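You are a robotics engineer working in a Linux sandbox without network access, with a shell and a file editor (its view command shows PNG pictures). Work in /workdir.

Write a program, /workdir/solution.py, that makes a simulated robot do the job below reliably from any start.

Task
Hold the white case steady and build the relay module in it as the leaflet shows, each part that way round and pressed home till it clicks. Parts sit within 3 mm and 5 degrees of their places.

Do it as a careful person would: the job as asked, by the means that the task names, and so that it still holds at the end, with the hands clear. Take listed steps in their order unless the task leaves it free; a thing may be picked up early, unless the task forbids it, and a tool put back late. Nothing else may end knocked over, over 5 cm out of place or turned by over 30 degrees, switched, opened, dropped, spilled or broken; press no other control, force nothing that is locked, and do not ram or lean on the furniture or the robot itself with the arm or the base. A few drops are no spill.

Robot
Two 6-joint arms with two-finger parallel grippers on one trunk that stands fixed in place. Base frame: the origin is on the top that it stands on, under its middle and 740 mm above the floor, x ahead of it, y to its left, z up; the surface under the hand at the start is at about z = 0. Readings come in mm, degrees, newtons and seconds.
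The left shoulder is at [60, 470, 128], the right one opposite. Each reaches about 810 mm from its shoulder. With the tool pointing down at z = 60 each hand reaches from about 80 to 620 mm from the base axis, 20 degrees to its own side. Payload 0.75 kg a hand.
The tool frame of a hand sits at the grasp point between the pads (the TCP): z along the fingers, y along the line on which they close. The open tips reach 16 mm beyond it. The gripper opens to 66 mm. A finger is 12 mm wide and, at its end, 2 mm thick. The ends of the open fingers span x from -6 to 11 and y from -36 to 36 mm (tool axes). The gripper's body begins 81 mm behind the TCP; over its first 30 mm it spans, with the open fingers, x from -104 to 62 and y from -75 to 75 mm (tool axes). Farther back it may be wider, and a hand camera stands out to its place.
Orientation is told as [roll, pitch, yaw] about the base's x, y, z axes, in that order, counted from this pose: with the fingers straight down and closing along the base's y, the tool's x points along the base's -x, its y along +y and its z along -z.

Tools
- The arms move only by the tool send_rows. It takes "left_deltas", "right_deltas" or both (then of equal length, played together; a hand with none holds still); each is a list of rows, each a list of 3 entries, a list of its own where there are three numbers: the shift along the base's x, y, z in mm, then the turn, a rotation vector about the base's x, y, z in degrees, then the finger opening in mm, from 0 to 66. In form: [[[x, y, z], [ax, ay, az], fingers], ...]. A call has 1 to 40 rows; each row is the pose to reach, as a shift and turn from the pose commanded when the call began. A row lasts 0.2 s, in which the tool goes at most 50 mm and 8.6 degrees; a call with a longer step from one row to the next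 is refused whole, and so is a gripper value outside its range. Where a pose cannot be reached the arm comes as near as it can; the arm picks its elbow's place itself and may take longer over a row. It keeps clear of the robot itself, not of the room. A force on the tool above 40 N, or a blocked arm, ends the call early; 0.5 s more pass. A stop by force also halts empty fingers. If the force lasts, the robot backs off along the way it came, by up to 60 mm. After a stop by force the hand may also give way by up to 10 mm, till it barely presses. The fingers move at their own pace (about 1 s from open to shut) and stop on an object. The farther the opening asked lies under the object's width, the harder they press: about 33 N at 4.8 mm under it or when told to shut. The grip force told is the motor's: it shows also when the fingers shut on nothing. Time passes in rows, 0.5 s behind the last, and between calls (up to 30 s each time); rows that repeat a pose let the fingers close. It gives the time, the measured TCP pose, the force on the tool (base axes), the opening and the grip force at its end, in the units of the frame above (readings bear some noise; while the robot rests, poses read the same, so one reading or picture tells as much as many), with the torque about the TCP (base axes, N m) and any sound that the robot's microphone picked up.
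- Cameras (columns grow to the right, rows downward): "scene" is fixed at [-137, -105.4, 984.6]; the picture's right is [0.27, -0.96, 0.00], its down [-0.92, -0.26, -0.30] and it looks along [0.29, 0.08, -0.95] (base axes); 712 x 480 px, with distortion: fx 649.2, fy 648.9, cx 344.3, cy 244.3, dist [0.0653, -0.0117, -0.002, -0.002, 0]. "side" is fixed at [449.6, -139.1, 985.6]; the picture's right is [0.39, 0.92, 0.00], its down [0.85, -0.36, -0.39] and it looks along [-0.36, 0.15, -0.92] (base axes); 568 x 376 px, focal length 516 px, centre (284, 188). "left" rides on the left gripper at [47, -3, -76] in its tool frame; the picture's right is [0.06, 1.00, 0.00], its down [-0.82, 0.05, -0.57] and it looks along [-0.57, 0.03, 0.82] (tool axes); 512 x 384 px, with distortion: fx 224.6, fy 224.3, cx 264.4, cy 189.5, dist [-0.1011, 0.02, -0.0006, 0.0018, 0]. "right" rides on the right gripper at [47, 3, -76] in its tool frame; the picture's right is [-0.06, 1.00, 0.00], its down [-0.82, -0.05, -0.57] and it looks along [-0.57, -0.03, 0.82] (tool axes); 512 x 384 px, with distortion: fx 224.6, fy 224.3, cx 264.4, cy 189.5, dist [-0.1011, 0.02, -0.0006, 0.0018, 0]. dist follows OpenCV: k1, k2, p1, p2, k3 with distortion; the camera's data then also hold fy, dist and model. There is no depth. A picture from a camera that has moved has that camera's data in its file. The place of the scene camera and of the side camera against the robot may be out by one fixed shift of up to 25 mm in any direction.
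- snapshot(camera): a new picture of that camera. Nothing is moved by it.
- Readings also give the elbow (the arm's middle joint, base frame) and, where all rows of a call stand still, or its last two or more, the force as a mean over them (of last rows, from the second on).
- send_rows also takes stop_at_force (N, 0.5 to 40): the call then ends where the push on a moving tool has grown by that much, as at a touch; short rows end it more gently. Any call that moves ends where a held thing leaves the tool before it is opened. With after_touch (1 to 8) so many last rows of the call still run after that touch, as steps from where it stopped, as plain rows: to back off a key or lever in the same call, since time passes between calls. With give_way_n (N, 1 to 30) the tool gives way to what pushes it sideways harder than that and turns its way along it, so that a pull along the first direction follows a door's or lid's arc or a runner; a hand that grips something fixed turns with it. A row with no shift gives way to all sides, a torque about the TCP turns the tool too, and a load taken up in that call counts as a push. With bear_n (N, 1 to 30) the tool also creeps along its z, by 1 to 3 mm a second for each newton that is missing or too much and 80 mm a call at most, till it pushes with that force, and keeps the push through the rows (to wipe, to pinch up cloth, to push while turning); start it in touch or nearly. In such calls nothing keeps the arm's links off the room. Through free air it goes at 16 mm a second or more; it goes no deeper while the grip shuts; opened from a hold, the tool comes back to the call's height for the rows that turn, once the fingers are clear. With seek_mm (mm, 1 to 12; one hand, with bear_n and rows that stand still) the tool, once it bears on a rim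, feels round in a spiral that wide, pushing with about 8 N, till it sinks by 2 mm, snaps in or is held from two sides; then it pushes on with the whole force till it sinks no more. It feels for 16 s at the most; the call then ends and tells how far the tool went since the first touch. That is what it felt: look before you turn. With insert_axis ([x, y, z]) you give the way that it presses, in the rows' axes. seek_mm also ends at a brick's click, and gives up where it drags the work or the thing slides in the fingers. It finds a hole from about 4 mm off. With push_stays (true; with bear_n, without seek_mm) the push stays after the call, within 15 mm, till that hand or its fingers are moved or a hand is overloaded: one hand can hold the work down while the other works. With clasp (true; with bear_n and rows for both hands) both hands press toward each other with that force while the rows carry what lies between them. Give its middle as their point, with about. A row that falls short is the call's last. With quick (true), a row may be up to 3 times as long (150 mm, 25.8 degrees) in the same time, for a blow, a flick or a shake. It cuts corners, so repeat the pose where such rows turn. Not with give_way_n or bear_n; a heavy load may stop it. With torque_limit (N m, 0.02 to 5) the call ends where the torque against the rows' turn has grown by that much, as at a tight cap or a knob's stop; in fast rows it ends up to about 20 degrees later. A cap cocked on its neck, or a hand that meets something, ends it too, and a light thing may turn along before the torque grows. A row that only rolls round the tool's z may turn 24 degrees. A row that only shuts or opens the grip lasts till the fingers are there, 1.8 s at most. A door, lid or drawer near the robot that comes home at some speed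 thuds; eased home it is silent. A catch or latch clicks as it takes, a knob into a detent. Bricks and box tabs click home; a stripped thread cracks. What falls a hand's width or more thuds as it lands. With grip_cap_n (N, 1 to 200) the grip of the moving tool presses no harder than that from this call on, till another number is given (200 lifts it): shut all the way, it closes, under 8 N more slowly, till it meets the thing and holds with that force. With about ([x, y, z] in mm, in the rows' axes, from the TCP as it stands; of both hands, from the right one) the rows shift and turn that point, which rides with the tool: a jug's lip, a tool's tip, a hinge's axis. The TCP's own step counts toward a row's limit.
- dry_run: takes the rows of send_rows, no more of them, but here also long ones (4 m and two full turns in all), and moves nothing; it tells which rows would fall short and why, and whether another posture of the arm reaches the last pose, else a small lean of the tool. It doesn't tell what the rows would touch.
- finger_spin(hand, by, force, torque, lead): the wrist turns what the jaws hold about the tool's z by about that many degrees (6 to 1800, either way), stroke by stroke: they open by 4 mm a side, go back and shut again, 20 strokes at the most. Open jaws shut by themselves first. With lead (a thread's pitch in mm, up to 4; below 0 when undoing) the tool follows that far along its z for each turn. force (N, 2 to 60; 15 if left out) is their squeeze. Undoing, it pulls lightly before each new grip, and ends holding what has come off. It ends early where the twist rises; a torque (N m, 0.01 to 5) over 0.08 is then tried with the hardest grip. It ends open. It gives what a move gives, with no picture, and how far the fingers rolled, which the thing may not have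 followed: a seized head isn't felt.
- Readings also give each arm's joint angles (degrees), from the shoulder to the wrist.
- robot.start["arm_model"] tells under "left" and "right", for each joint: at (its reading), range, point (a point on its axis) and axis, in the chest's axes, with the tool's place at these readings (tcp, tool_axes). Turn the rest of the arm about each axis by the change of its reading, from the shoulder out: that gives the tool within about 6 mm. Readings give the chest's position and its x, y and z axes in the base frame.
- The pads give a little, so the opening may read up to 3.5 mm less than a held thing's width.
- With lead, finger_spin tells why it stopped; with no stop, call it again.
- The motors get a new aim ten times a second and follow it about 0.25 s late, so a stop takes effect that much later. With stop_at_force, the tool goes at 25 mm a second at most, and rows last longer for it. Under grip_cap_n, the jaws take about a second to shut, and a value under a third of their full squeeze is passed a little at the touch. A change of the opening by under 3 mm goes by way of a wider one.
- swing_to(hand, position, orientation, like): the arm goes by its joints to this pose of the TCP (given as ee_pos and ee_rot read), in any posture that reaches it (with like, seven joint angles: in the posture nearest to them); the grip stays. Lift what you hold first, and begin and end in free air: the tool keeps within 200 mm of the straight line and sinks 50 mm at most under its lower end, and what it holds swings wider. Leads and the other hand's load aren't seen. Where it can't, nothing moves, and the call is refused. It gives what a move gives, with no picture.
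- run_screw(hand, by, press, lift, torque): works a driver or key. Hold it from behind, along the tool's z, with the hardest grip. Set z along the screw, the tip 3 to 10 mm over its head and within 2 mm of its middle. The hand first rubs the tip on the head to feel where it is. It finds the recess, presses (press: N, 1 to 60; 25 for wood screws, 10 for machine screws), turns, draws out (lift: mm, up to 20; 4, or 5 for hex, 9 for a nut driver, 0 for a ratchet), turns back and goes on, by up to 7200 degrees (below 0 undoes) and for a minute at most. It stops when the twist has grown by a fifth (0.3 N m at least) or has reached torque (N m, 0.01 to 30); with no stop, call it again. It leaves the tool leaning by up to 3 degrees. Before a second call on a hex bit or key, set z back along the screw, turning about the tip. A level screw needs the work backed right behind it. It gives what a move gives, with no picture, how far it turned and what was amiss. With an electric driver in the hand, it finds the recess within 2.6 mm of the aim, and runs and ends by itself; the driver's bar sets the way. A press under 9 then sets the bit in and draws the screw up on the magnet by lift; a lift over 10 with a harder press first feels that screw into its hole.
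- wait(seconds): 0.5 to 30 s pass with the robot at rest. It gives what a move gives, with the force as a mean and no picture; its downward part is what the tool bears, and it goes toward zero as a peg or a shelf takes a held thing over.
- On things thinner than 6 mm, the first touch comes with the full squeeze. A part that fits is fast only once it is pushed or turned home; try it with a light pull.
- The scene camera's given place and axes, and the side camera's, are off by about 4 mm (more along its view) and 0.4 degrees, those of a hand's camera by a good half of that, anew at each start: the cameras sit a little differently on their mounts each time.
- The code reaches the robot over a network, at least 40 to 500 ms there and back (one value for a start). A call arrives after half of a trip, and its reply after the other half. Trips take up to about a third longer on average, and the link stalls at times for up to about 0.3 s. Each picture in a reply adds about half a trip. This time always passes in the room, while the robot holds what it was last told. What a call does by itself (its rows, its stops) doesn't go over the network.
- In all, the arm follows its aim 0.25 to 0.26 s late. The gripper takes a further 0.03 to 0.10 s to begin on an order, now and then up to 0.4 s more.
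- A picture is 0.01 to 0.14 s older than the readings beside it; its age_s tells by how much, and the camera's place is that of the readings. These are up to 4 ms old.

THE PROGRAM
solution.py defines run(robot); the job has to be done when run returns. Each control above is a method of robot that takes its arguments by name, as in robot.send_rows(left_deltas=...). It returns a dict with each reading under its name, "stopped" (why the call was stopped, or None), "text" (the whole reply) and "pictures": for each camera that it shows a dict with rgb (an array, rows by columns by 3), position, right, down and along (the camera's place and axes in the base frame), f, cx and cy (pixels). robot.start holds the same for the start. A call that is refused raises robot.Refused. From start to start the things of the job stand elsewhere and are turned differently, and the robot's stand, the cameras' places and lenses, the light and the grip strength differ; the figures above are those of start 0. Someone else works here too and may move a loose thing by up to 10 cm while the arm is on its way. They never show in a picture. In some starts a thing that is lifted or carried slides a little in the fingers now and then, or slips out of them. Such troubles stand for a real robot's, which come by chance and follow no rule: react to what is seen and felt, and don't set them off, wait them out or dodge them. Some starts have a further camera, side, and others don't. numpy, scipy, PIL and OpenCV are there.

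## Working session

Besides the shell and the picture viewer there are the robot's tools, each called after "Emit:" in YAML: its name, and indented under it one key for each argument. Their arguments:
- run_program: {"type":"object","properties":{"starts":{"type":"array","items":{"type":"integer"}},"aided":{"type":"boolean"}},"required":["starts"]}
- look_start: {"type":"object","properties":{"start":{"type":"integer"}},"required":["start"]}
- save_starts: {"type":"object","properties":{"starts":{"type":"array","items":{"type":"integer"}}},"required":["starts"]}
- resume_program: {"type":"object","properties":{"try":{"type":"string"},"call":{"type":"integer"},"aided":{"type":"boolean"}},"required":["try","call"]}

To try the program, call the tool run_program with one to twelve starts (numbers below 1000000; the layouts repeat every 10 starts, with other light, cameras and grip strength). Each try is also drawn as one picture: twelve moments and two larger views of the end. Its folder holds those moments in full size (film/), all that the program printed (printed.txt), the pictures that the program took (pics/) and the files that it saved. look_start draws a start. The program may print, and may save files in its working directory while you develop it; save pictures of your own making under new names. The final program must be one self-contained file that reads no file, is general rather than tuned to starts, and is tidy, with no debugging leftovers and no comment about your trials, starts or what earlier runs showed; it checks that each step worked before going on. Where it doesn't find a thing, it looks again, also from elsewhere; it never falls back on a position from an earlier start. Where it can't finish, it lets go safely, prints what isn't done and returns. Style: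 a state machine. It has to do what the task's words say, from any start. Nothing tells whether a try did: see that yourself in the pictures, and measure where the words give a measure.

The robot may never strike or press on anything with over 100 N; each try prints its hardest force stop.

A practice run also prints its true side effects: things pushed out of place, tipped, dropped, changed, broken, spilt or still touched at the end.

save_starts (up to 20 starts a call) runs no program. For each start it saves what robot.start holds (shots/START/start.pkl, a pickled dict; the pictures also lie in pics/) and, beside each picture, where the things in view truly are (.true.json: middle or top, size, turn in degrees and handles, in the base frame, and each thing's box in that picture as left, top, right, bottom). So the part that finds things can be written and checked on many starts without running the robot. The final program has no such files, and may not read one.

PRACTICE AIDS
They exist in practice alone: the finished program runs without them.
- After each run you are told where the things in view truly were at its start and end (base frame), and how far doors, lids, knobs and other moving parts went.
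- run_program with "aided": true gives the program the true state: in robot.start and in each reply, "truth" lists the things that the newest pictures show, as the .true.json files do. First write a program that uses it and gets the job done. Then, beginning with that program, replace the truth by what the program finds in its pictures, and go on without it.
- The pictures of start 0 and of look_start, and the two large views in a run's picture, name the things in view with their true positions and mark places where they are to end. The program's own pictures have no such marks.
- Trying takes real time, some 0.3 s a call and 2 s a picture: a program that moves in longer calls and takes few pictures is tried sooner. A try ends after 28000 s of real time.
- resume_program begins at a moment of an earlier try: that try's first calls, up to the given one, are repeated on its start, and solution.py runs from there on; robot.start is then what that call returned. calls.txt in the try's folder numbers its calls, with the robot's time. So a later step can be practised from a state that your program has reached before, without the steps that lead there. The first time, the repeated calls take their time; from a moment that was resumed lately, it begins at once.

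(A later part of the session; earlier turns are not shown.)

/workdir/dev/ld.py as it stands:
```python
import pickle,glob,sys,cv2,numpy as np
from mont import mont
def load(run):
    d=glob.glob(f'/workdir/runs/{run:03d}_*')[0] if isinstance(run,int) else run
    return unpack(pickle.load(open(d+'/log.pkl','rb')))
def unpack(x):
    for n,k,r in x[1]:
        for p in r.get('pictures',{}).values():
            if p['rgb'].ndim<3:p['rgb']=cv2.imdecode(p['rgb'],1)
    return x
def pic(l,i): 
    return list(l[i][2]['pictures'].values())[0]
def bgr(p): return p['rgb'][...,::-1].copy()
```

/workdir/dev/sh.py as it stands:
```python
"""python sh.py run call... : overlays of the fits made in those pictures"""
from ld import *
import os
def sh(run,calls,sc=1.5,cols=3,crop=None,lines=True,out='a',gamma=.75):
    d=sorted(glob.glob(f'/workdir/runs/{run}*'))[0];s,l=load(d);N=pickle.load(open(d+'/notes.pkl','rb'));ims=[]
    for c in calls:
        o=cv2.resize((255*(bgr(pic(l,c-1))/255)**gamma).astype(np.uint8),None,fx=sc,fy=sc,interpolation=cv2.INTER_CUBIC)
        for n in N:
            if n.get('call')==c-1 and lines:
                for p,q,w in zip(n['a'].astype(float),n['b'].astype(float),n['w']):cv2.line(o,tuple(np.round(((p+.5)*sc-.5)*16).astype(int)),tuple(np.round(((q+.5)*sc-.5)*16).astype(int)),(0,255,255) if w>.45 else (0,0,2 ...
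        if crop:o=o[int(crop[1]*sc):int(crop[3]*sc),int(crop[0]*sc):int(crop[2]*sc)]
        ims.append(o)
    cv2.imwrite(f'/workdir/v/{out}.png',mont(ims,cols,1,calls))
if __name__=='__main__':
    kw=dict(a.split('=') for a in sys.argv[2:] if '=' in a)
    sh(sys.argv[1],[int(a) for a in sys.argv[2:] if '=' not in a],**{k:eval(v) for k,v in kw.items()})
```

View /workdir/v/a.png

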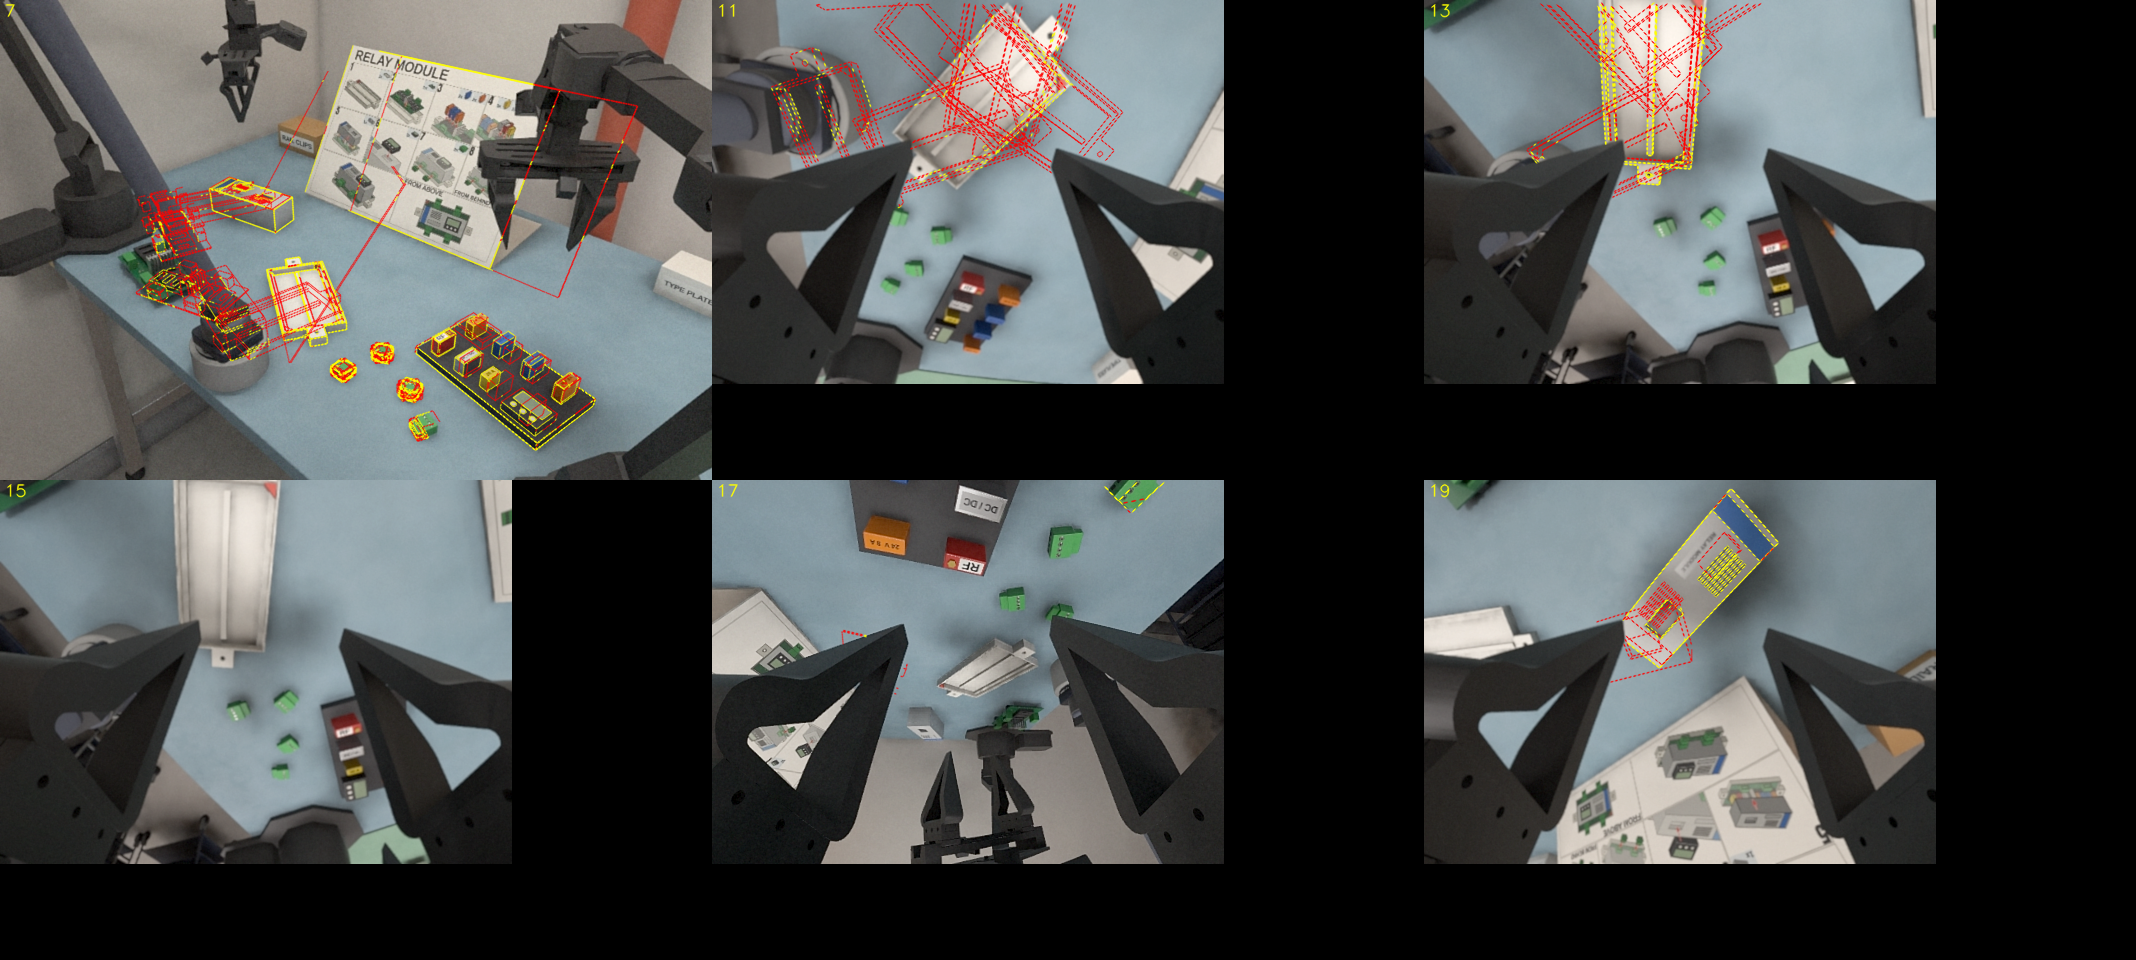

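```bash
cd /workdir; grep -v "^   see\|^   rate" runs/043_start61/trace.txt | cut -c1-260 | awk 'NR<12 || /display|plug/{f=f||/HOLD display/} NR<12||f' | head -90
```

```text
CK 6 (6) FIND board 6s
FIND: the case is nowhere to be seen
CK 47 (47) RECOVER board 102s
CK 52 (52) CHOOSE board 105s
CK 52 (52) FIND board 105s
 chart [-0.1 -0.2  0.1  1.   0.3 -1.1 -1.2 -0.1  0.2  3.4  0.5  3. ] [8.4 8.1 0.2] [('tray', 215, -219, -113), ('case', 114, 19, -93), ('board', 13, 252, -63), ('hood', 247, 175, -59), ('leaflet', 458, -50, -87), ('plug 1', 92, -139, -62), ('plug 2', 65, -229,
CK 67 (67) CHOOSE board 155s
  plan 9 take 11 board y90p-6 hold 13 y180p-54 x (89.3, 0)
CK 67 (67) HOLD board 155s
CK 82 (82) PICK board 171s
CK 96 (96) ALIGN board 192s
CK 389 (389) HOLD display 757s
CK 408 (408) PICK display 782s
CK 417 (417) ALIGN display 803s
  offset 421 14.5 [1.  0.5 0. ] [ 0.1 -0.2  0.2] F [-0.5  1.8  3. ] case [110.4  22.2   0.6] -92.6 [ 2.  -3.5  8. ]
  offset 425 9.4 [ 1.1 -0.6  0. ] [-0.   0.1 -0.2] F [ 1.3 10.7 -1. ] case [110.3  22.5  -0.8] -92.4 [ 1.6 -2.9  7.8]
  offset 427 8.7 [-0.4  0.3  0. ] [ 0.   0.8 -0.5] F [-1.8 -3.7  0.9] case [110.4  22.4  -0.5] -92.5 [ 0.8 -2.8  6.8]
CK 427 (427) PRESS display 826s
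  offset 427 8.7 [-0.4  0.3  0. ] [ 0.   0.8 -0.5] F [-1.8 -3.7  0.9] case [110.4  22.4  -0.5] -92.5 [ 0.8 -2.8  6.8]
  ! 429 ['heard: snap']
CK 429 (429) RELEASE display 831s
CK 433 (433) CHOOSE display 839s
CK 433 (433) MAKE_ROOM front left plug 843s
 chart [-0.7 -0.2  0.3  2.   0.1 -1.5 -1.6 -0.5  0.7  4.6  0.1  3.6] [5.2 8.4 0.8] [('tray', 211, -218, -114), ('case', 180, 19, -103), ('leaflet', 454, -50, -87), ('plug 1', 88, -139, -64), ('plug 2', 60, -229, -96), ('plug 3', 63, -283, 67), ('plug 4', -10, 
CK 460 (460) CHOOSE front left plug 894s
  ! 461 ['every row is in reach']
  ! 462 ['every row is in reach']
  ! 463 ['every row is in reach']
  ! 464 ['every row is in reach']
  ! 465 ["right hand would fall short: row 1 (row 1: the arm would meet the robot's body; short by 6.0 mm and 2.0 degrees; no clear posture reaches the last pose from here; it does with the tool turned by [-13.0, -8.0, 1.0] degrees about the base axes)"]
  ! 466 ['every row is in reach']
  ! 467 ["right hand would fall short: row 1 (row 1: the arm would meet the robot's body; short by 10.0 mm and 4.0 degrees; no clear posture reaches the last pose from here; it does with the tool turned by [-13.0, -8.0, 3.0] degrees about the base axes)"]
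  ! 468 ["right hand would fall short: row 1 (row 1: the arm would meet the robot's body; short by 3.0 mm and 1.0 degrees; no clear posture reaches the last pose from here; it does with the tool turned by [-13.0, -8.0, 3.0] degrees about the base axes)"]
  ! 469 ['every row is in reach']
  ! 470 ["right hand would fall short: row 1 (row 1: the arm would meet the robot's body; short by 6.0 mm and 1.0 degrees; no clear posture reaches the last pose from here; it does with the tool turned by [-14.0, 4.0, 1.0] degrees about the base axes)"]
  ! 471 ['every row is in reach']
  ! 472 ["right hand would fall short: row 1 (row 1: the arm would meet the robot's body; short by 9.0 mm and 2.0 degrees; no clear posture reaches the last pose from here; it does with the tool turned by [-14.0, 4.0, 3.0] degrees about the base axes)"]
  ! 473 ["right hand would fall short: row 1 (row 1: the arm would meet the robot's body; short by 3.0 mm and 1.0 degrees; no clear posture reaches the last pose from here; it does with the tool turned by [-14.0, 4.0, 3.0] degrees about the base axes)"]
  ! 474 ['every row is in reach']
  ! 475 ["right hand would fall short: row 1 (row 1: the arm would meet the robot's body; short by 14.0 mm and 6.0 degrees; no clear posture reaches the last pose from here; it does with the tool turned by [-12.0, -8.0, 4.0] degrees about the base axes)"]
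  ! 476 ["right hand would fall short: row 1 (row 1: the arm would meet the robot's body; short by 7.0 mm and 3.0 degrees; no clear posture reaches the last pose from here; it does with the tool turned by [-12.0, -8.0, 4.0] degrees about the base axes)"]
  ! 477 ["right hand would fall short: row 1 (row 1: the arm would meet the robot's body; short by 4.0 mm and 2.0 degrees; no clear posture reaches the last pose from here; it does with the tool turned by [-12.0, -8.0, 4.0] degrees about the base axes)"]
  ! 478 ["right hand would fall short: row 1 (row 1: the arm would meet the robot's body; short by 12.0 mm and 3.0 degrees; no clear posture reaches the last pose from here; it does with the tool turned by [-14.0, 3.0, 5.0] degrees about the base axes)"]
  ! 479 ["right hand would fall short: row 1 (row 1: the arm would meet the robot's body; short by 10.0 mm and 3.0 degrees; no clear posture reaches the last pose from here; it does with the tool turned by [-14.0, 3.0, 5.0] degrees about the base axes)"]
  ! 480 ['every row is in reach']
  ! 481 ['every row is in reach']
  ! 482 ["right hand would fall short: row 1 (row 1: the arm would meet the robot's body; short by 13.0 mm and 6.0 degrees; no clear posture reaches the last pose from here; it does with the tool turned by [-12.0, -8.0, 5.0] degrees about the base axes)"]
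  ! 483 ["right hand would fall short: row 1 (row 1: the arm would meet the robot's body; short by 11.0 mm and 5.0 degrees; no clear posture reaches the last pose from here; it does with the tool turned by [-12.0, -8.0, 5.0] degrees about the base axes)"]
  ! 484 ['every row is in reach']
  ! 485 ['every row is in reach']
  ! 486 ['every row is in reach']
  ! 487 ['every row is in reach']
  ! 488 ['every row is in reach']
  ! 489 ['every row is in reach']
  ! 490 ['every row is in reach']
  plan 6 take 13 plug 1 y90p-24 hold 13 y0p-54 x (-89.3, 0)
CK 490 (490) HOLD front left plug 899s
CK 501 (501) PICK front left plug 916s
CK 512 (512) ALIGN front left plug 943s
  offset 516 15.1 [ 2.2  0.  -7.2] [ 0.3 -0.6  0.3] F [-0.1  1.4  2.3] case [182.6  21.2  -0.3] -103.2 [1.1 1.1 2.8]
  offset 520 12.6 [-0.6  0.  -1.9] [-5.4  0.3  0. ] F [-0.1 -7.1 -2.3] case [182.4  21.   -0.5] -103.2 [0.1 0.6 2.3]
  ! 522 ["right hand out of reach, approached as far as the arm can: row 1 (row 1: the arm would meet the robot's body; short by 4.0 mm and 1.0 degrees)"]
ALIGN: the right arm was held up: out of reach
CK 522 (522) RECOVER front left plug 971s
  offset 523 11.1 [-1.7  0.   3.9] [-0.8  0.5 -0.2] F [  1.5 -13.2  -0. ] case [182.4  21.   -0.5] -103.2 [1.3 0.4 2.9]
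  ! 524 ["right hand out of reach, approached as far as the arm can: row 2 (row 2: the arm would meet the robot's body; short by 4.0 mm and 0.0 degrees)"]
RECOVER: the right arm was held up: out of reach
CK 524 (524) RECOVER front left plug 976s
  offset 525 11.3 [-1.8  0.   3.8] [-0.8  0.5 -0.1] F [  1.3 -10.9   0.2] case [182.4  21.   -0.5] -103.2 [1.2 0.3 2.8]
  ! 526 ["right hand out of reach, approached as far as the arm can: row 2 (row 2: the arm would meet the robot's body; short by 4.0 mm and 0.0 degrees)"]
RECOVER: the right arm was held up: out of reach
CK 526 (526) RECOVER front left plug 980s
  offset 527 11.4 [-1.9  0.   3.7] [-0.8  0.5 -0.2] F [ 1.  -9.2  0.4] case [182.4  21.   -0.5] -103.2 [1.1 0.5 2.9]
  ! 528 ["right hand out of reach, approached as far as the arm can: row 2 (row 2: the arm would meet the robot's body; short by 4.0 mm and 0.0 degrees)"]
RECOVER: the right arm was held up: out of reach
CK 528 (528) RECOVER front left plug 984s
  offset 529 11.4 [-1.8  0.   3.1] [-0.8  0.5 -0.2] F [ 0.8 -7.7  0.6] case [182.4  21.   -0.5] -103.2 [1.1 0.3 2.7]
  ! 530 ["right hand out of reach, approached as far as the arm can: row 2 (row 2: the arm would meet the robot's body; short by 4.0 mm and 0.0 degrees)"]
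RECOVER: the right arm was held up: out of reach
CK 530 (530) RECOVER front left plug 988s
  offset 531 11.5 [-1.8  0.   2.9] [-0.8  0.4 -0.2] F [ 0.6 -5.9  0.8] case [182.4  21.   -0.5] -103.2 [1.1 0.4 2.7]
  ! 532 ["right hand out of reach, approached as far as the arm can: row 2 (row 2: the arm would meet the robot's body; short by 4.0 mm and 0.0 degrees)"]
RECOVER: the right arm was held up: out of reach
CK 532 (532) RECOVER front left plug 992s
  offset 533 11.5 [-1.6  0.   2.6] [-0.7  0.4 -0.2] F [ 0.4 -3.   0.9] case [182.4  21.   -0.5] -103.2 [0.7 0.4 2.7]
  ! 534 ["right hand out of reach, approached as far as the arm can: row 2 (row 2: the arm would meet the robot's body; short by 3.0 mm and 0.0 degrees)"]
RECOVER: the right arm was held up: out of reach
CK 534 (534) RECOVER front left plug 996s
  offset 535 11.7 [-1.3  0.   2. ] [-0.7  0.3 -0.2] F [ 0.4 -2.8  1.1] case [182.4  21.   -0.5] -103.2 [0.8 0.4 2.6]
  ! 536 ["right hand out of reach, approached as far as the arm can: row 2 (row 2: the arm would meet the robot's body; short by 4.0 mm and 0.0 degrees)"]
```

View /workdir/runs/043_start61/film.png

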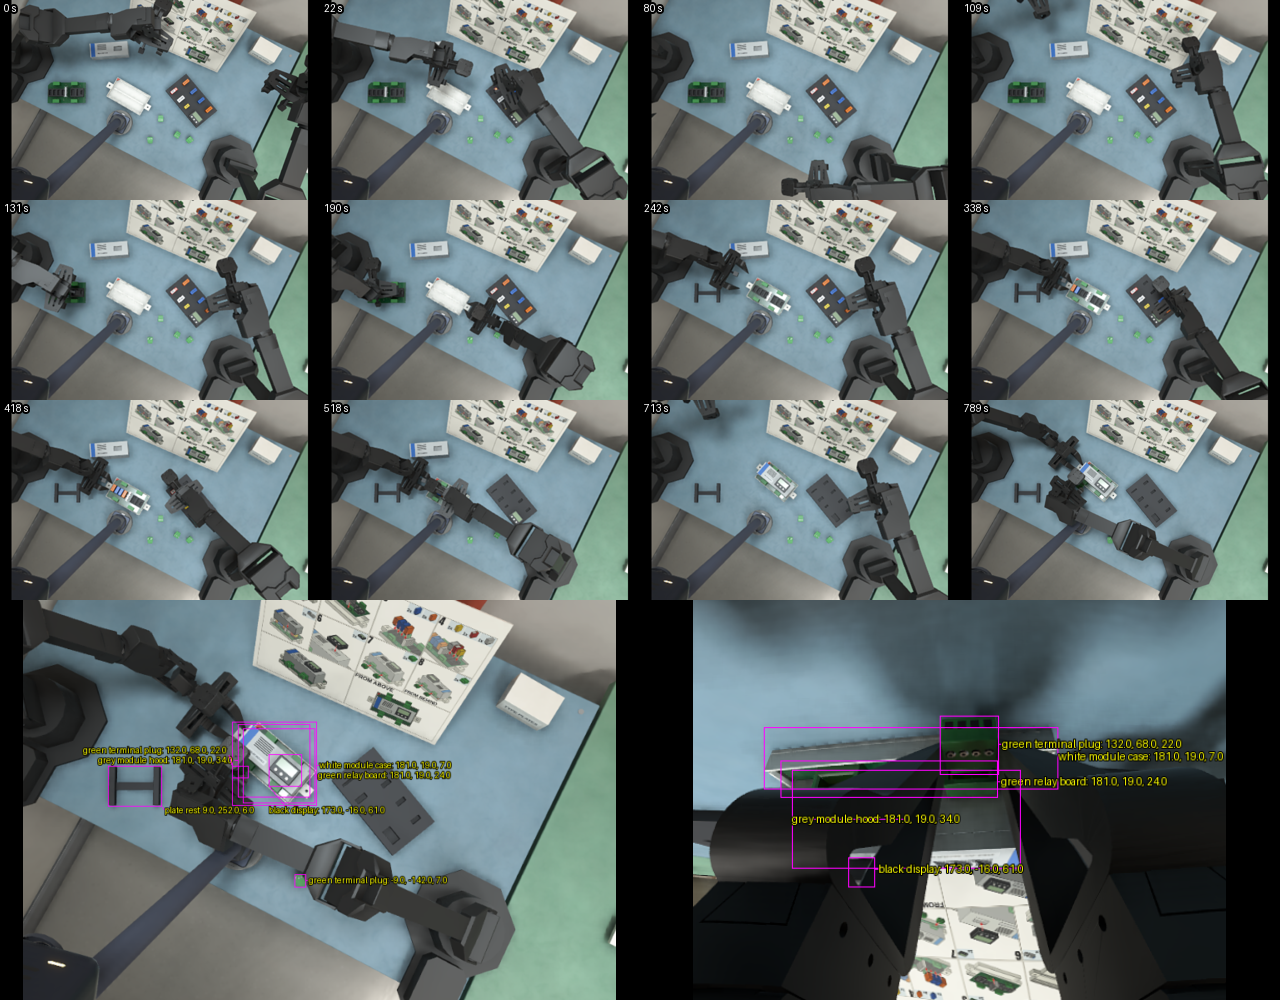

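```bash
cd /workdir; grep -v "^   see\|^   rate\|every row is in\|would fall short" runs/043_start62/trace.txt | cut -c1-230 | awk 'NR<22 || /RELEASE display/{f=f||/RELEASE display/} NR<22||f' | head -170
```

```text
CK 6 (6) FIND board 6s
 chart [-0.3 -0.3  0.1  1.3  2.5  1.4  0.1 -0.   0.5  1.   2.1 -3.6] [-11.7  10.6  -3.8] [('tray', 243, -287, -125), ('case', 175, 21, -56), ('board', 44, 282, 61), ('hood', 218, 273, -70), ('leaflet', 459, 100, -108), ('plug 1', 
CK 37 (37) CHOOSE board 102s
  plan 13 take 14 board y90p-30 hold 15 y0p28 x (89.3, 0)
CK 37 (37) HOLD board 102s
CK 46 (46) PICK board 114s
PICK: the board is not where it was
CK 53 (53) RECOVER board 135s
CK 57 (57) CHOOSE board 140s
  plan 13 take 14 board y90p-30 hold 15 y0p28 x (89.3, 0)
CK 57 (57) FIND board 140s
 chart [-0.4 -0.4  0.2  1.6  2.6  1.2 -0.5 -0.1  0.6  1.5  1.9 -4.1] [-11.7  12.1  -3.8] [('tray', 243, -286, -125), ('case', 173, 22, -56), ('board', 40, 278, -118), ('hood', 216, 274, -70), ('leaflet', 458, 101, -108), ('plug 1'
CK 64 (64) CHOOSE board 157s
  plan 13 take 14 board y-90p-30 hold 15 y0p28 x (89.3, 0)
CK 66 (66) HOLD board 158s
CK 76 (76) PICK board 169s
CK 94 (94) ALIGN board 195s
  offset 98 13.5 [3.1 1.4 0. ] [-0.2  0.2 -0.7] F [ 1.5 -2.3  2.8] case [170.8  20.4   2. ] -55.4 [ 1.6  2.  -2. ]
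  offset 102 9.1 [ 0.4 -0.7  0. ] [ 0.2 -0.2  0. ] F [ 3.3 -8.8 -4.1] case [171.   20.5   2.4] -55.6 [ 0.6  1.6 -3.5]
  offset 104 9.1 [0.3 0.6 0. ] [-0.1 -0.2  0.2] F [ 2.9 -6.1 -2.6] case [170.8  20.1   2.5] -55.6 [ 0.8  1.4 -2.7]
CK 104 (104) PRESS board 207s
CK 397 (397) RELEASE display 818s
CK 401 (401) CHOOSE display 826s
  plan 8 take 9 plug 1 y90p-6 hold 13 y0p-54 x (-89.3, 0)
CK 407 (407) HOLD front left plug 828s
CK 426 (426) PICK front left plug 858s
CK 437 (437) ALIGN front left plug 884s
  offset 441 15.6 [-0.4  0.   1.5] [0.1 0.2 0.1] F [0.4 2.1 3.5] case [171.7  24.7  -0.7] -56.4 [ 0.2 -1.7 -0.1]
  offset 445 11.7 [ 0.3  0.  -2. ] [ 0.2  0.1 -0.1] F [-0.1 12.9 -1.4] case [172.   25.   -0.8] -56.4 [-0.4 -1.3 -0.4]
  offset 449 11.0 [-0.1  0.   1. ] [ 0.4 -0.4  0.2] F [-0.3 -6.8  1. ] case [171.5  24.7  -0.4] -56.7 [ 0.3 -1.5 -0.1]
  offset 451 11.5 [-0.3  0.  -0.5] [-0.3 -0.1 -0.6] F [ -0.6 -10.7   0.1] case [171.8  24.8  -0.8] -56.5 [-0.2 -0.8  1.3]
CK 451 (451) PRESS front left plug 912s
  offset 451 11.5 [-0.3  0.  -0.5] [-0.3 -0.1 -0.6] F [ -0.6 -10.7   0.1] case [171.8  24.8  -0.8] -56.5 [-0.2 -0.8  1.3]
  offset 453 6.9 [-1.3  0.  -1.4] [-0.  -0.   0.1] F [ -3.3 -12.    2.5] case [171.7  24.9  -0.8] -56.5 [ 1.1  1.3 -0.2]
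  offset 455 6.5 [-1.2  0.  -1.4] [-0.2 -0.2  0.2] F [ -6.2 -18.6   1.5] case [171.7  25.   -0.8] -56.3 [5.7 4.3 0.1]
  offset 457 5.9 [-0.8  0.  -1.4] [-0.2 -0.2  0.2] F [-10.1 -19.1   2.7] case [171.5  25.   -0.8] -56.2 [9.1 8.8 0.2]
  offset 459 5.8 [-0.2  0.  -1.3] [-0.2 -0.4  0.6] F [-12.2 -21.2   3.6] case [171.6  25.1  -1. ] -56.3 [ 9.1 12.7  1.6]
  ! 460 ['heard: snap']
  offset 461 -0.1 [ 0.3  0.  -1.3] [ 0.1 -0.1 -0.5] F [-12.8 -13.2   4.1] case [170.8  24.2  -0.7] -55.6 [12.2 10.3 -0.3]
CK 463 (463) RELEASE front left plug 937s
CK 466 (466) CHOOSE front left plug 944s
  plan 1 take 7 plug 3 y-90p16 hold 4 y180p-45 x (89.3, 0)
CK 467 (467) MAKE_ROOM front right plug 950s
 chart [-0.4 -0.5  0.3  1.8  2.7  1.2 -0.8 -0.2  0.8  1.9  1.6 -4.9] [-13.8  11.9  -2.5] [('tray', 241, -287, -125), ('case', 191, -7, -74), ('leaflet', 456, 101, -108), ('plug 2', 58, -216, 100), ('plug 3', 94, -155, -124), ('plu
CK 491 (491) CHOOSE front right plug 996s
  plan 1 take 7 plug 3 y-90p16 hold 16 y180p-45 x (89.3, 0)
CK 501 (501) RELAY front right plug 999s
CK 520 (520) CHOOSE front right plug 1024s
  plan 11 take 11 plug 2 y-90p24 hold 16 y180p-45 x (89.3, 0)
CK 520 (520) HOLD front right plug 1024s
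CK 528 (528) PICK front right plug 1032s
CK 538 (538) ALIGN front right plug 1059s
  offset 542 14.7 [0.7 0.  0.7] [-0.1 -0.2 -0.5] F [-0.6 -4.8  3.2] case [189.4  -7.2   0.5] -73.9 [-1.  -1.9  6.3]
  offset 546 11.3 [-0.9  0.  -3.9] [-0.1  0.1 -0. ] F [ -1.3 -18.9  -0.7] case [189.4  -7.4   0.5] -74.0 [ 0.8 -2.5  6.1]
  offset 548 11.5 [ 0.1  0.  -0.5] [-0.1 -0.1  0.1] F [-0.6  0.2 -3.7] case [189.5  -7.3   0.6] -73.9 [-0.2 -1.9  6.8]
CK 548 (548) PRESS front right plug 1079s
  offset 548 11.5 [ 0.1  0.  -0.5] [-0.1 -0.1  0.1] F [-0.6  0.2 -3.7] case [189.5  -7.3   0.6] -73.9 [-0.2 -1.9  6.8]
  offset 550 8.4 [ 0.6  0.  -1.9] [-0.2 -0.3  0.1] F [ -2.  -18.8  -2.2] case [189.5  -7.4   0.4] -74.0 [ 0.4 -1.4  6. ]
  offset 552 8.4 [ 0.6  0.  -1.6] [-0.3 -0.2 -0.3] F [-8.  -0.9 -4.5] case [189.6  -7.1   0.4] -73.9 [ 9.2  3.7 -1.4]
  offset 554 8.4 [ 0.8  0.  -1.4] [-0.3 -0.3  0.1] F [-10.5 -15.2  -1.7] case [190.   -7.    0.7] -74.2 [13.1  6.7  1.3]
  offset 556 8.4 [ 0.8  0.  -1.2] [-0.4 -0.3  0.1] F [-13.8  -9.1  -2.5] case [190.3  -7.    0.8] -74.4 [12.4  3.9  1.5]
  offset 558 8.4 [ 1.  0. -1.] [-0.4 -0.1  0. ] F [-16.7  -5.4  -3.8] case [190.6  -6.9   0.8] -74.7 [18.1  6.3  0.4]
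  offset 560 8.4 [ 1.3  0.  -0.9] [-0.4  0.1  0.2] F [-19.3 -14.5  -1.1] case [191.   -6.4   0.9] -75.1 [21.1  5.   3.2]
PRESS: the plug 2 did not click home
CK 563 (563) RECOVER front right plug 1107s
  offset 565 8.9 [2.1 0.  1.1] [-0.5 -0.3  0.6] F [-1.1 -0.4  1.7] case [193.   -6.8   0.7] -76.0 [ 0.3  1.1 -0.5]
CK 567 (567) CHOOSE front right plug 1118s
  plan 16 take 16 plug 2 y-90p24 hold 16 y180p-45 x (89.3, 0)
CK 567 (567) HOLD front right plug 1118s
CK 582 (582) PICK front right plug 1148s
CK 582 (582) ALIGN front right plug 1148s
  offset 586 17.0 [ 0.2  0.  -0.5] [-0.1  0.  -0.3] F [-0.5 -4.9  4.2] case [190.6  -7.4   0.5] -75.2 [ 0.2 -2.2 12.4]
  offset 590 10.6 [-1.5  0.  -3.2] [-0.2  0.3  0.2] F [ 0.2 -4.8 -2.7] case [190.5  -7.4   0.3] -75.2 [ 0.6 -2.8 11.7]
  offset 594 12.2 [ 0.   0.  -0.4] [-0.3 -0.1  0.1] F [-0.7  6.5  0.9] case [190.7  -7.2   0.7] -75.1 [-0.3 -1.4 11.8]
CK 594 (594) PRESS front right plug 1187s
  offset 594 12.2 [ 0.   0.  -0.4] [-0.3 -0.1  0.1] F [-0.7  6.5  0.9] case [190.7  -7.2   0.7] -75.1 [-0.3 -1.4 11.8]
  offset 596 7.5 [0.9 0.  0.9] [-0.6 -0.4 -0.2] F [ -2.9 -19.1  -1.8] case [190.8  -7.2   0.5] -75.2 [-0.5 -0.8 10.9]
  offset 598 7.1 [0.6 0.  0.9] [-0.6 -0.3 -0.1] F [-6.6  0.9 -6.1] case [190.9  -6.9   0.7] -75.3 [7.  2.1 4. ]
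  offset 600 6.6 [0.3 0.  0.8] [-0.5 -0.2 -0.1] F [-10.8 -14.   -1.8] case [190.9  -6.8   0.8] -75.2 [10.8  3.7  3.4]
  ! 601 ['heard: snap']
  offset 602 0.6 [0.1 0.  0.7] [ 0.3 -0.2  0.3] F [-12.8 -17.6   1.1] case [190.7  -6.9   0.6] -75.2 [10.4  3.   6. ]
CK 604 (604) RELEASE front right plug 1208s
CK 607 (607) CHOOSE front right plug 1216s
  plan 9 take 10 plug 3 y90p-18 hold 16 y180p-45 x (89.3, 0)
CK 607 (607) HOLD back right plug 1216s
CK 621 (621) PICK back right plug 1281s
PICK: the left arm cannot reach its goal
CK 628 (628) RECOVER back right plug 1323s
  offset 630 -177.8 [ 86.6   0.  -12.9] [  0.5   2.8 134. ] F [ 0.6 11.  -1.9] case [190.   -7.6   0.3] -75.4 [-1.  -0.9 -0.2]
CK 630 (630) CHOOSE back right plug 1327s
  plan 16 take 16 plug 3 y90p-18 hold 16 y180p-45 x (89.3, 0)
CK 630 (630) HOLD back right plug 1327s
CK 644 (644) PICK back right plug 1352s
CK 644 (644) ALIGN back right plug 1352s
  offset 648 17.3 [-1.4  0.  -3.6] [0.1 0.3 0.5] F [ 1.9 -3.1  3.8] case [188.5  -6.   -0.2] -75.3 [ 1.4  3.  -0.4]
  offset 652 10.0 [-0.1  0.  -1.8] [ 0.1 -0.  -0.4] F [  9.6 -14.5  -0.6] case [188.9  -5.8  -0.2] -75.1 [0.8 1.8 0.1]
  offset 656 11.1 [ 0.2  0.  -0.8] [ 0.2 -0.3 -0.1] F [ 2.9 -5.4 -2.7] case [188.8  -5.7  -0. ] -75.2 [1.2 2.2 0.3]
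  offset 657 11.1 [ 0.2  0.  -0.7] [ 0.3 -0.3 -0.1] F [ 2.9 -5.4 -2.7] case [188.7  -5.6   0. ] -75.2 [1.2 2.2 0.3]
CK 657 (657) PRESS back right plug 1384s
  offset 657 11.1 [ 0.2  0.  -0.7] [ 0.3 -0.3 -0.1] F [ 2.9 -5.4 -2.7] case [188.7  -5.6   0. ] -75.2 [1.2 2.2 0.3]
  offset 659 6.9 [-0.1  0.   1.6] [ 0.3 -0.2 -0.1] F [ 2.1 -2.2 -3.1] case [188.8  -5.8   0.6] -75.2 [0.3 0.8 0. ]
  offset 661 6.7 [-0.3  0.   2. ] [ 0.3 -0.1 -0.1] F [ 9.5 -1.8 -3.8] case [188.9  -6.3   0.7] -75.0 [-7.5 -2.1  2. ]
  offset 663 6.7 [-0.2  0.   2.1] [ 0.4 -0.2 -0. ] F [ 16.8 -10.9  -1. ] case [188.9  -6.3   0.6] -74.9 [-10.   -4.6   0.4]
  offset 665 6.6 [-0.1  0.   2.2] [ 0.4 -0.3 -0.2] F [18.1 -3.3 -3.1] case [188.8  -6.4   0.6] -74.7 [-11.5  -7.2   3.7]
  offset 667 6.7 [0.  0.  2.2] [ 0.4 -0.2 -0.3] F [18.1 -1.3 -3. ] case [188.3  -6.6   0.4] -74.2 [-14.   -3.3   1.3]
  offset 669 6.8 [0.4 0.  2.1] [ 0.4 -0.1 -0.7] F [20.4  0.6 -2.3] case [187.1  -7.4   0.4] -73.3 [-17.1  -6.4   1.3]
PRESS: the plug 3 did not click home
CK 672 (672) RECOVER back right plug 1416s
  offset 674 7.3 [1.  0.  4.7] [ 0.1 -0.  -0.3] F [-5.3  7.9 -4.7] case [186.   -7.1   0.6] -72.5 [2.7 3.3 1.6]
CK 676 (676) CHOOSE back right plug 1429s
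  plan 16 take 16 plug 3 y90p-18 hold 16 y180p-45 x (89.3, 0)
CK 676 (676) HOLD back right plug 1429s
CK 691 (691) PICK back right plug 1458s
CK 691 (691) ALIGN back right plug 1458s
  offset 695 15.5 [0.7 0.  0.4] [0.  0.4 0.3] F [ 1.4 -2.   3.5] case [188.2  -5.    0.7] -73.6 [-0.8 -1.   0.3]
  offset 699 11.2 [ 0.1  0.  -0.7] [ 0.6 -0.2 -0.1] F [-2.5  4.9 -0.1] case [188.3  -4.5   0.5] -73.5 [ 0.  -0.7 -0.4]
  offset 700 11.2 [ 0.1  0.  -0.7] [ 0.7 -0.2 -0.1] F [-2.5  4.9 -0.1] case [188.3  -4.4   0.5] -73.5 [ 0.  -0.7 -0.4]
CK 700 (700) PRESS back right plug 1478s
  offset 700 11.2 [ 0.1  0.  -0.7] [ 0.7 -0.2 -0.1] F [-2.5  4.9 -0.1] case [188.3  -4.4   0.5] -73.5 [ 0.  -0.7 -0.4]
  offset 702 6.5 [-1.   0.   1.8] [-0.  -0.2 -0.1] F [ 0.6  0.  -2.8] case [188.6  -4.5   0.8] -73.5 [-1.2 -1.6 -0.3]
  offset 704 6.4 [-0.9  0.   2.2] [ 0.1 -0.3 -0.1] F [ 9.5 -5.2 -1.7] case [188.6  -4.6   0.9] -73.6 [-5.  -3.6  1. ]
  offset 706 6.6 [-1.   0.   2.5] [-0.  -0.2 -0.3] F [ 4.8  9.6 -4.6] case [188.   -4.7   1.1] -73.3 [-8.6 -4.4 -2.1]
PRESS: the plug 3 did not click home
CK 708 (708) RECOVER back right plug 1491s
  offset 710 7.4 [-1.5  0.   4.5] [ 0.1 -0.2 -0.5] F [-3.6  6.8 -3. ] case [187.7  -4.9   0.5] -73.1 [-1.6 -0.7  0.4]
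CK 716 (716) CHOOSE back right plug 1515s
  plan 4 take 6 plug 3 y90p-18 hold 16 y180p-40 x (89.3, 0)
CK 716 (716) HOLD back right plug 1515s
CK 727 (727) PICK back right plug 1527s
CK 727 (727) ALIGN back right plug 1527s
  offset 731 16.2 [-1.1  0.  -8.4] [-0.1  0.4 -0.2] F [ 2.  -3.2  3.1] case [187.   -3.6   0.1] -72.6 [ 1.3  2.5 -0.3]
  offset 735 11.1 [1.  0.  0.7] [ 0.3 -0.2  0.4] F [-1.7  2.1 -4.6] case [186.7  -3.3   0.2] -73.1 [ 1.8  1.5 -0.3]
  offset 739 10.8 [0.6 0.  2.2] [ 0.3 -0.2 -0.3] F [-8.  13.  -1.3] case [186.4  -3.4   0.7] -73.2 [0.9 0.6 0. ]
  offset 743 10.5 [-1.1  0.  -1.3] [ 0.2  0.5 -0.3] F [-1.2  1.  -5.2] case [186.2  -3.3   0.5] -73.2 [1.3 0.7 0.4]
  offset 745 10.9 [-0.4  0.  -0.9] [ 0.4  0.3 -0.1] F [-2.6  4.2 -1.9] case [186.4  -3.4   0.5] -73.2 [1.7 0.5 0.3]
  offset 746 11.0 [-0.4  0.  -0.9] [ 0.5  0.3 -0. ] F [-2.6  4.2 -1.9] case [186.3  -3.4   0.5] -73.2 [1.7 0.5 0.3]
CK 746 (746) PRESS back right plug 1563s
  offset 746 11.0 [-0.4  0.  -0.9] [ 0.5  0.3 -0. ] F [-2.6  4.2 -1.9] case [186.3  -3.4   0.5] -73.2 [1.7 0.5 0.3]
  offset 748 6.7 [-0.2  0.  -1.4] [ 0.3 -0.  -0.2] F [  8.7 -13.8  -1.8] case [186.4  -3.5   1.2] -73.0 [-0.6  0.6 -0.5]
  offset 750 5.4 [-0.   0.  -1.5] [ 0.3 -0.   0.1] F [ 13.7 -12.9  -1.8] case [185.9  -4.1   0.8] -73.2 [-3.7  0.1  1.3]
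  offset 752 3.8 [-0.2  0.  -1.6] [ 0.1 -0.1 -0. ] F [14.5 -8.2 -2.8] case [186.2  -3.9   1. ] -73.1 [-8.3 -3.6  0.1]
  ! 753 ['heard: snap']
  offset 754 -0.5 [-0.6  0.  -1.4] [-0.1 -0.  -0.6] F [12.9  1.7 -7.4] case [185.9  -4.    1. ] -72.6 [-11.5  -4.8  -0.4]
CK 756 (756) RELEASE back right plug 1580s
CK 759 (759) CHOOSE back right plug 1586s
  plan 9 take 16 plug 4 y-90p-0 hold 13 y0p-54 x (-89.3, 0)
CK 771 (771) HOLD back left plug 1590s
HOLD: the case is not where it was
CK 782 (782) RECOVER back left plug 1609s
CK 788 (788) CHOOSE back left plug 1613s
  plan 9 take 16 plug 4 y-90p-0 hold 13 y0p-54 x (-89.3, 0)
CK 788 (788) FIND back left plug 1613s
 chart [-0.8 -0.3 -0.1  2.4  2.8  1.2 -0.7 -0.4  1.   1.9  1.6 -4.9] [-13.2  11.2  -3.3] [('tray', 240, -287, -125), ('case', 187, -4, -72), ('leaflet', 456, 100, -108), ('plug 4', 47, -279, 58)]
CK 794 (794) CHOOSE back left plug 1621s
  plan 8 take 16 plug 4 y-90p-0 hold 13 y0p-54 x (-89.3, 0)
CK 800 (800) HOLD back left plug 1622s
HOLD: the case is not where it was
CK 807 (807) RECOVER back left plug 1629s
CK 813 (813) CHOOSE back left plug 1632s
  plan 8 take 16 plug 4 y-90p-0 hold 13 y0p-54 x (-89.3, 0)
CK 813 (813) FIND back left plug 1632s
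 chart [-1.  -0.3 -0.   2.6  2.8  1.  -0.8 -0.3  0.9  2.   1.7 -5. ] [-13.1  11.4  -3.4] [('tray', 240, -287, -125), ('case', 187, -4, -72), ('leaflet', 455, 100, -108), ('plug 4', 47, -279, 58)]
CK 819 (819) CHOOSE back left plug 1641s
  plan 8 take 16 plug 4 y-90p-0 hold 13 y0p-54 x (-89.3, 0)
CK 828 (828) HOLD back left plug 1642s
HOLD: the case is not where it was
CK 835 (835) RECOVER back left plug 1648s
CK 841 (841) CHOOSE back left plug 1651s
  plan 8 take 16 plug 4 y-90p-0 hold 13 y0p-54 x (-89.3, 0)
CK 841 (841) FIND back left plug 1651s
```

View /workdir/runs/043_start62/film.png

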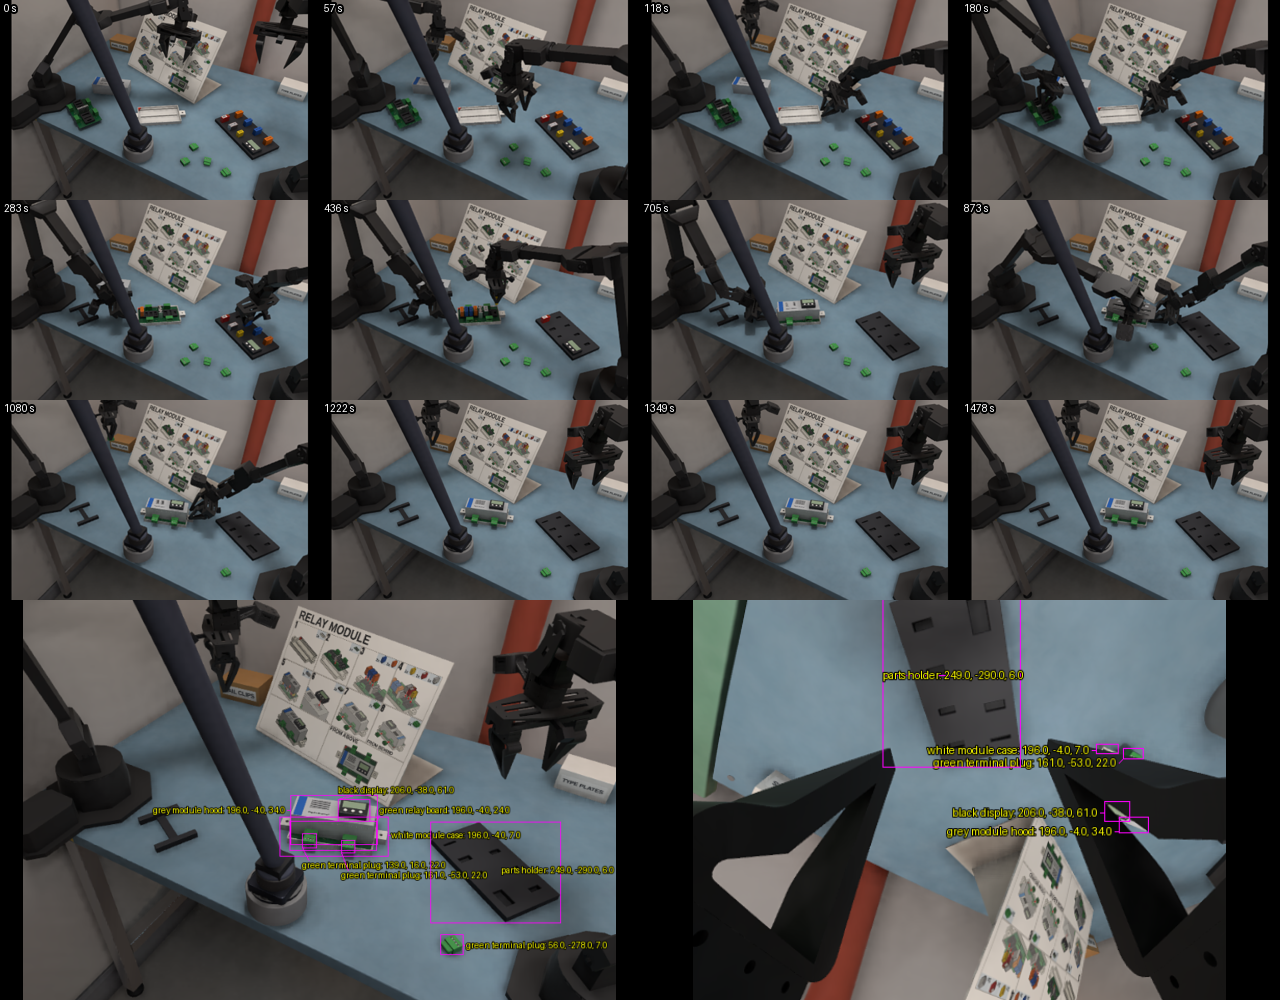

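```bash
cd /workdir; grep "rate \(78[0-2]\|80[5-7]\|79[0-4]\) \|rate .* board" runs/043_start62/trace.txt | head -50; cd dev; python sh.py 043_start62 782 807 794 15 sc=1.5 cols=2 2>&1 | tail -3
```

```text
   rate 11 scene board q 0.08 sup 0.20 at [177. 262.  17.] -123 tilt 1.9
   rate 11 scene board q 0.14 sup 0.25 at [224. 325.   8.] -121 tilt 1.9
   rate 11 scene board q 0.05 sup 0.14 at [148. 213.  11.] -128 tilt 2.1
   rate 11 scene board q 0.00 sup 0.00 at [ -76. -332.   12.] 123 tilt 0.0
   rate 13 left board q 0.04 sup 0.08 at [  62. -154.   12.] 75 tilt 0.1
   rate 13 left board q 0.00 sup 0.00 at [108. 120.  12.] 12 tilt 0.0
   rate 15 right board q 0.17 sup 0.44 at [  44. -221.    8.] -54 tilt 1.6
   rate 17 left board q 0.00 sup 0.00 at [ 65. 247.  12.] -147 tilt 0.0
   rate 17 left board q 0.00 sup 0.00 at [ 88. 260.  12.] -148 tilt 0.0
   rate 17 left board q 0.00 sup 0.00 at [159. 313.  12.] -140 tilt 0.0
   rate 19 right board q 0.00 sup 0.00 at [  98. -394.   12.] -32 tilt 0.0
   rate 19 right board q 0.00 sup 0.00 at [ 135. -419.   12.] -34 tilt 0.0
   rate 19 right board q 0.10 sup 0.22 at [  91. -146.   11.] 155 tilt 1.4
   rate 21 left board q 0.35 sup 0.54 at [ 55. 297.  12.] -118 tilt 0.7
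   rate 21 left board q 0.33 sup 0.50 at [ 55. 297.  12.] 62 tilt 1.4
   rate 21 left board q 0.43 sup 0.62 at [ 47. 287.   7.] 61 tilt 2.5
   rate 21 left board q 0.42 sup 0.66 at [ 43. 285.   5.] -118 tilt 2.2
   rate 53 left board q 0.26 sup 0.47 at [ 42. 278.  11.] 61 tilt 1.8
   rate 53 left board q 0.22 sup 0.37 at [ 37. 265.  13.] 63 tilt 3.3
   rate 62 scene board q 0.10 sup 0.20 at [179. 210.  15.] -125 tilt 1.9
   rate 62 scene board q 0.00 sup 0.00 at [ -78. -336.   12.] 116 tilt 0.0
   rate 62 scene board q 0.07 sup 0.17 at [291. 347.  10.] -103 tilt 1.8
   rate 64 left board q 0.59 sup 0.77 at [ 40. 278.  10.] -118 tilt 1.2
   rate 64 left board q 0.30 sup 0.52 at [ 40. 278.   9.] 62 tilt 1.2
   rate 82 left board q 0.57 sup 0.76 at [ 40. 278.  10.] -118 tilt 1.0
   rate 82 left board q 0.54 sup 0.77 at [ 40. 278.  10.] -118 tilt 1.0
   rate 82 left board q 0.54 sup 0.76 at [ 40. 278.  10.] -118 tilt 1.0
   rate 780 left case q 0.10 sup 0.35 at [188.  -4.  -0.] -74 tilt 0.8
   rate 780 left case q 0.70 sup 0.88 at [174.  -9.  -0.] -74 tilt 1.0
   rate 792 scene case q 0.76 sup 0.89 at [186.  -5.   1.] -73 tilt 0.4
   rate 792 scene case q 0.21 sup 0.71 at [186.  -5.   1.] 107 tilt 0.5
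   rate 794 right case q 0.67 sup 0.91 at [187.  -3.   1.] -72 tilt 0.2
   rate 794 right case q 0.17 sup 0.53 at [187.  -3.   1.] 108 tilt 0.2
   rate 805 left case q 0.69 sup 0.88 at [178. -10.   2.] -74 tilt 1.1
```

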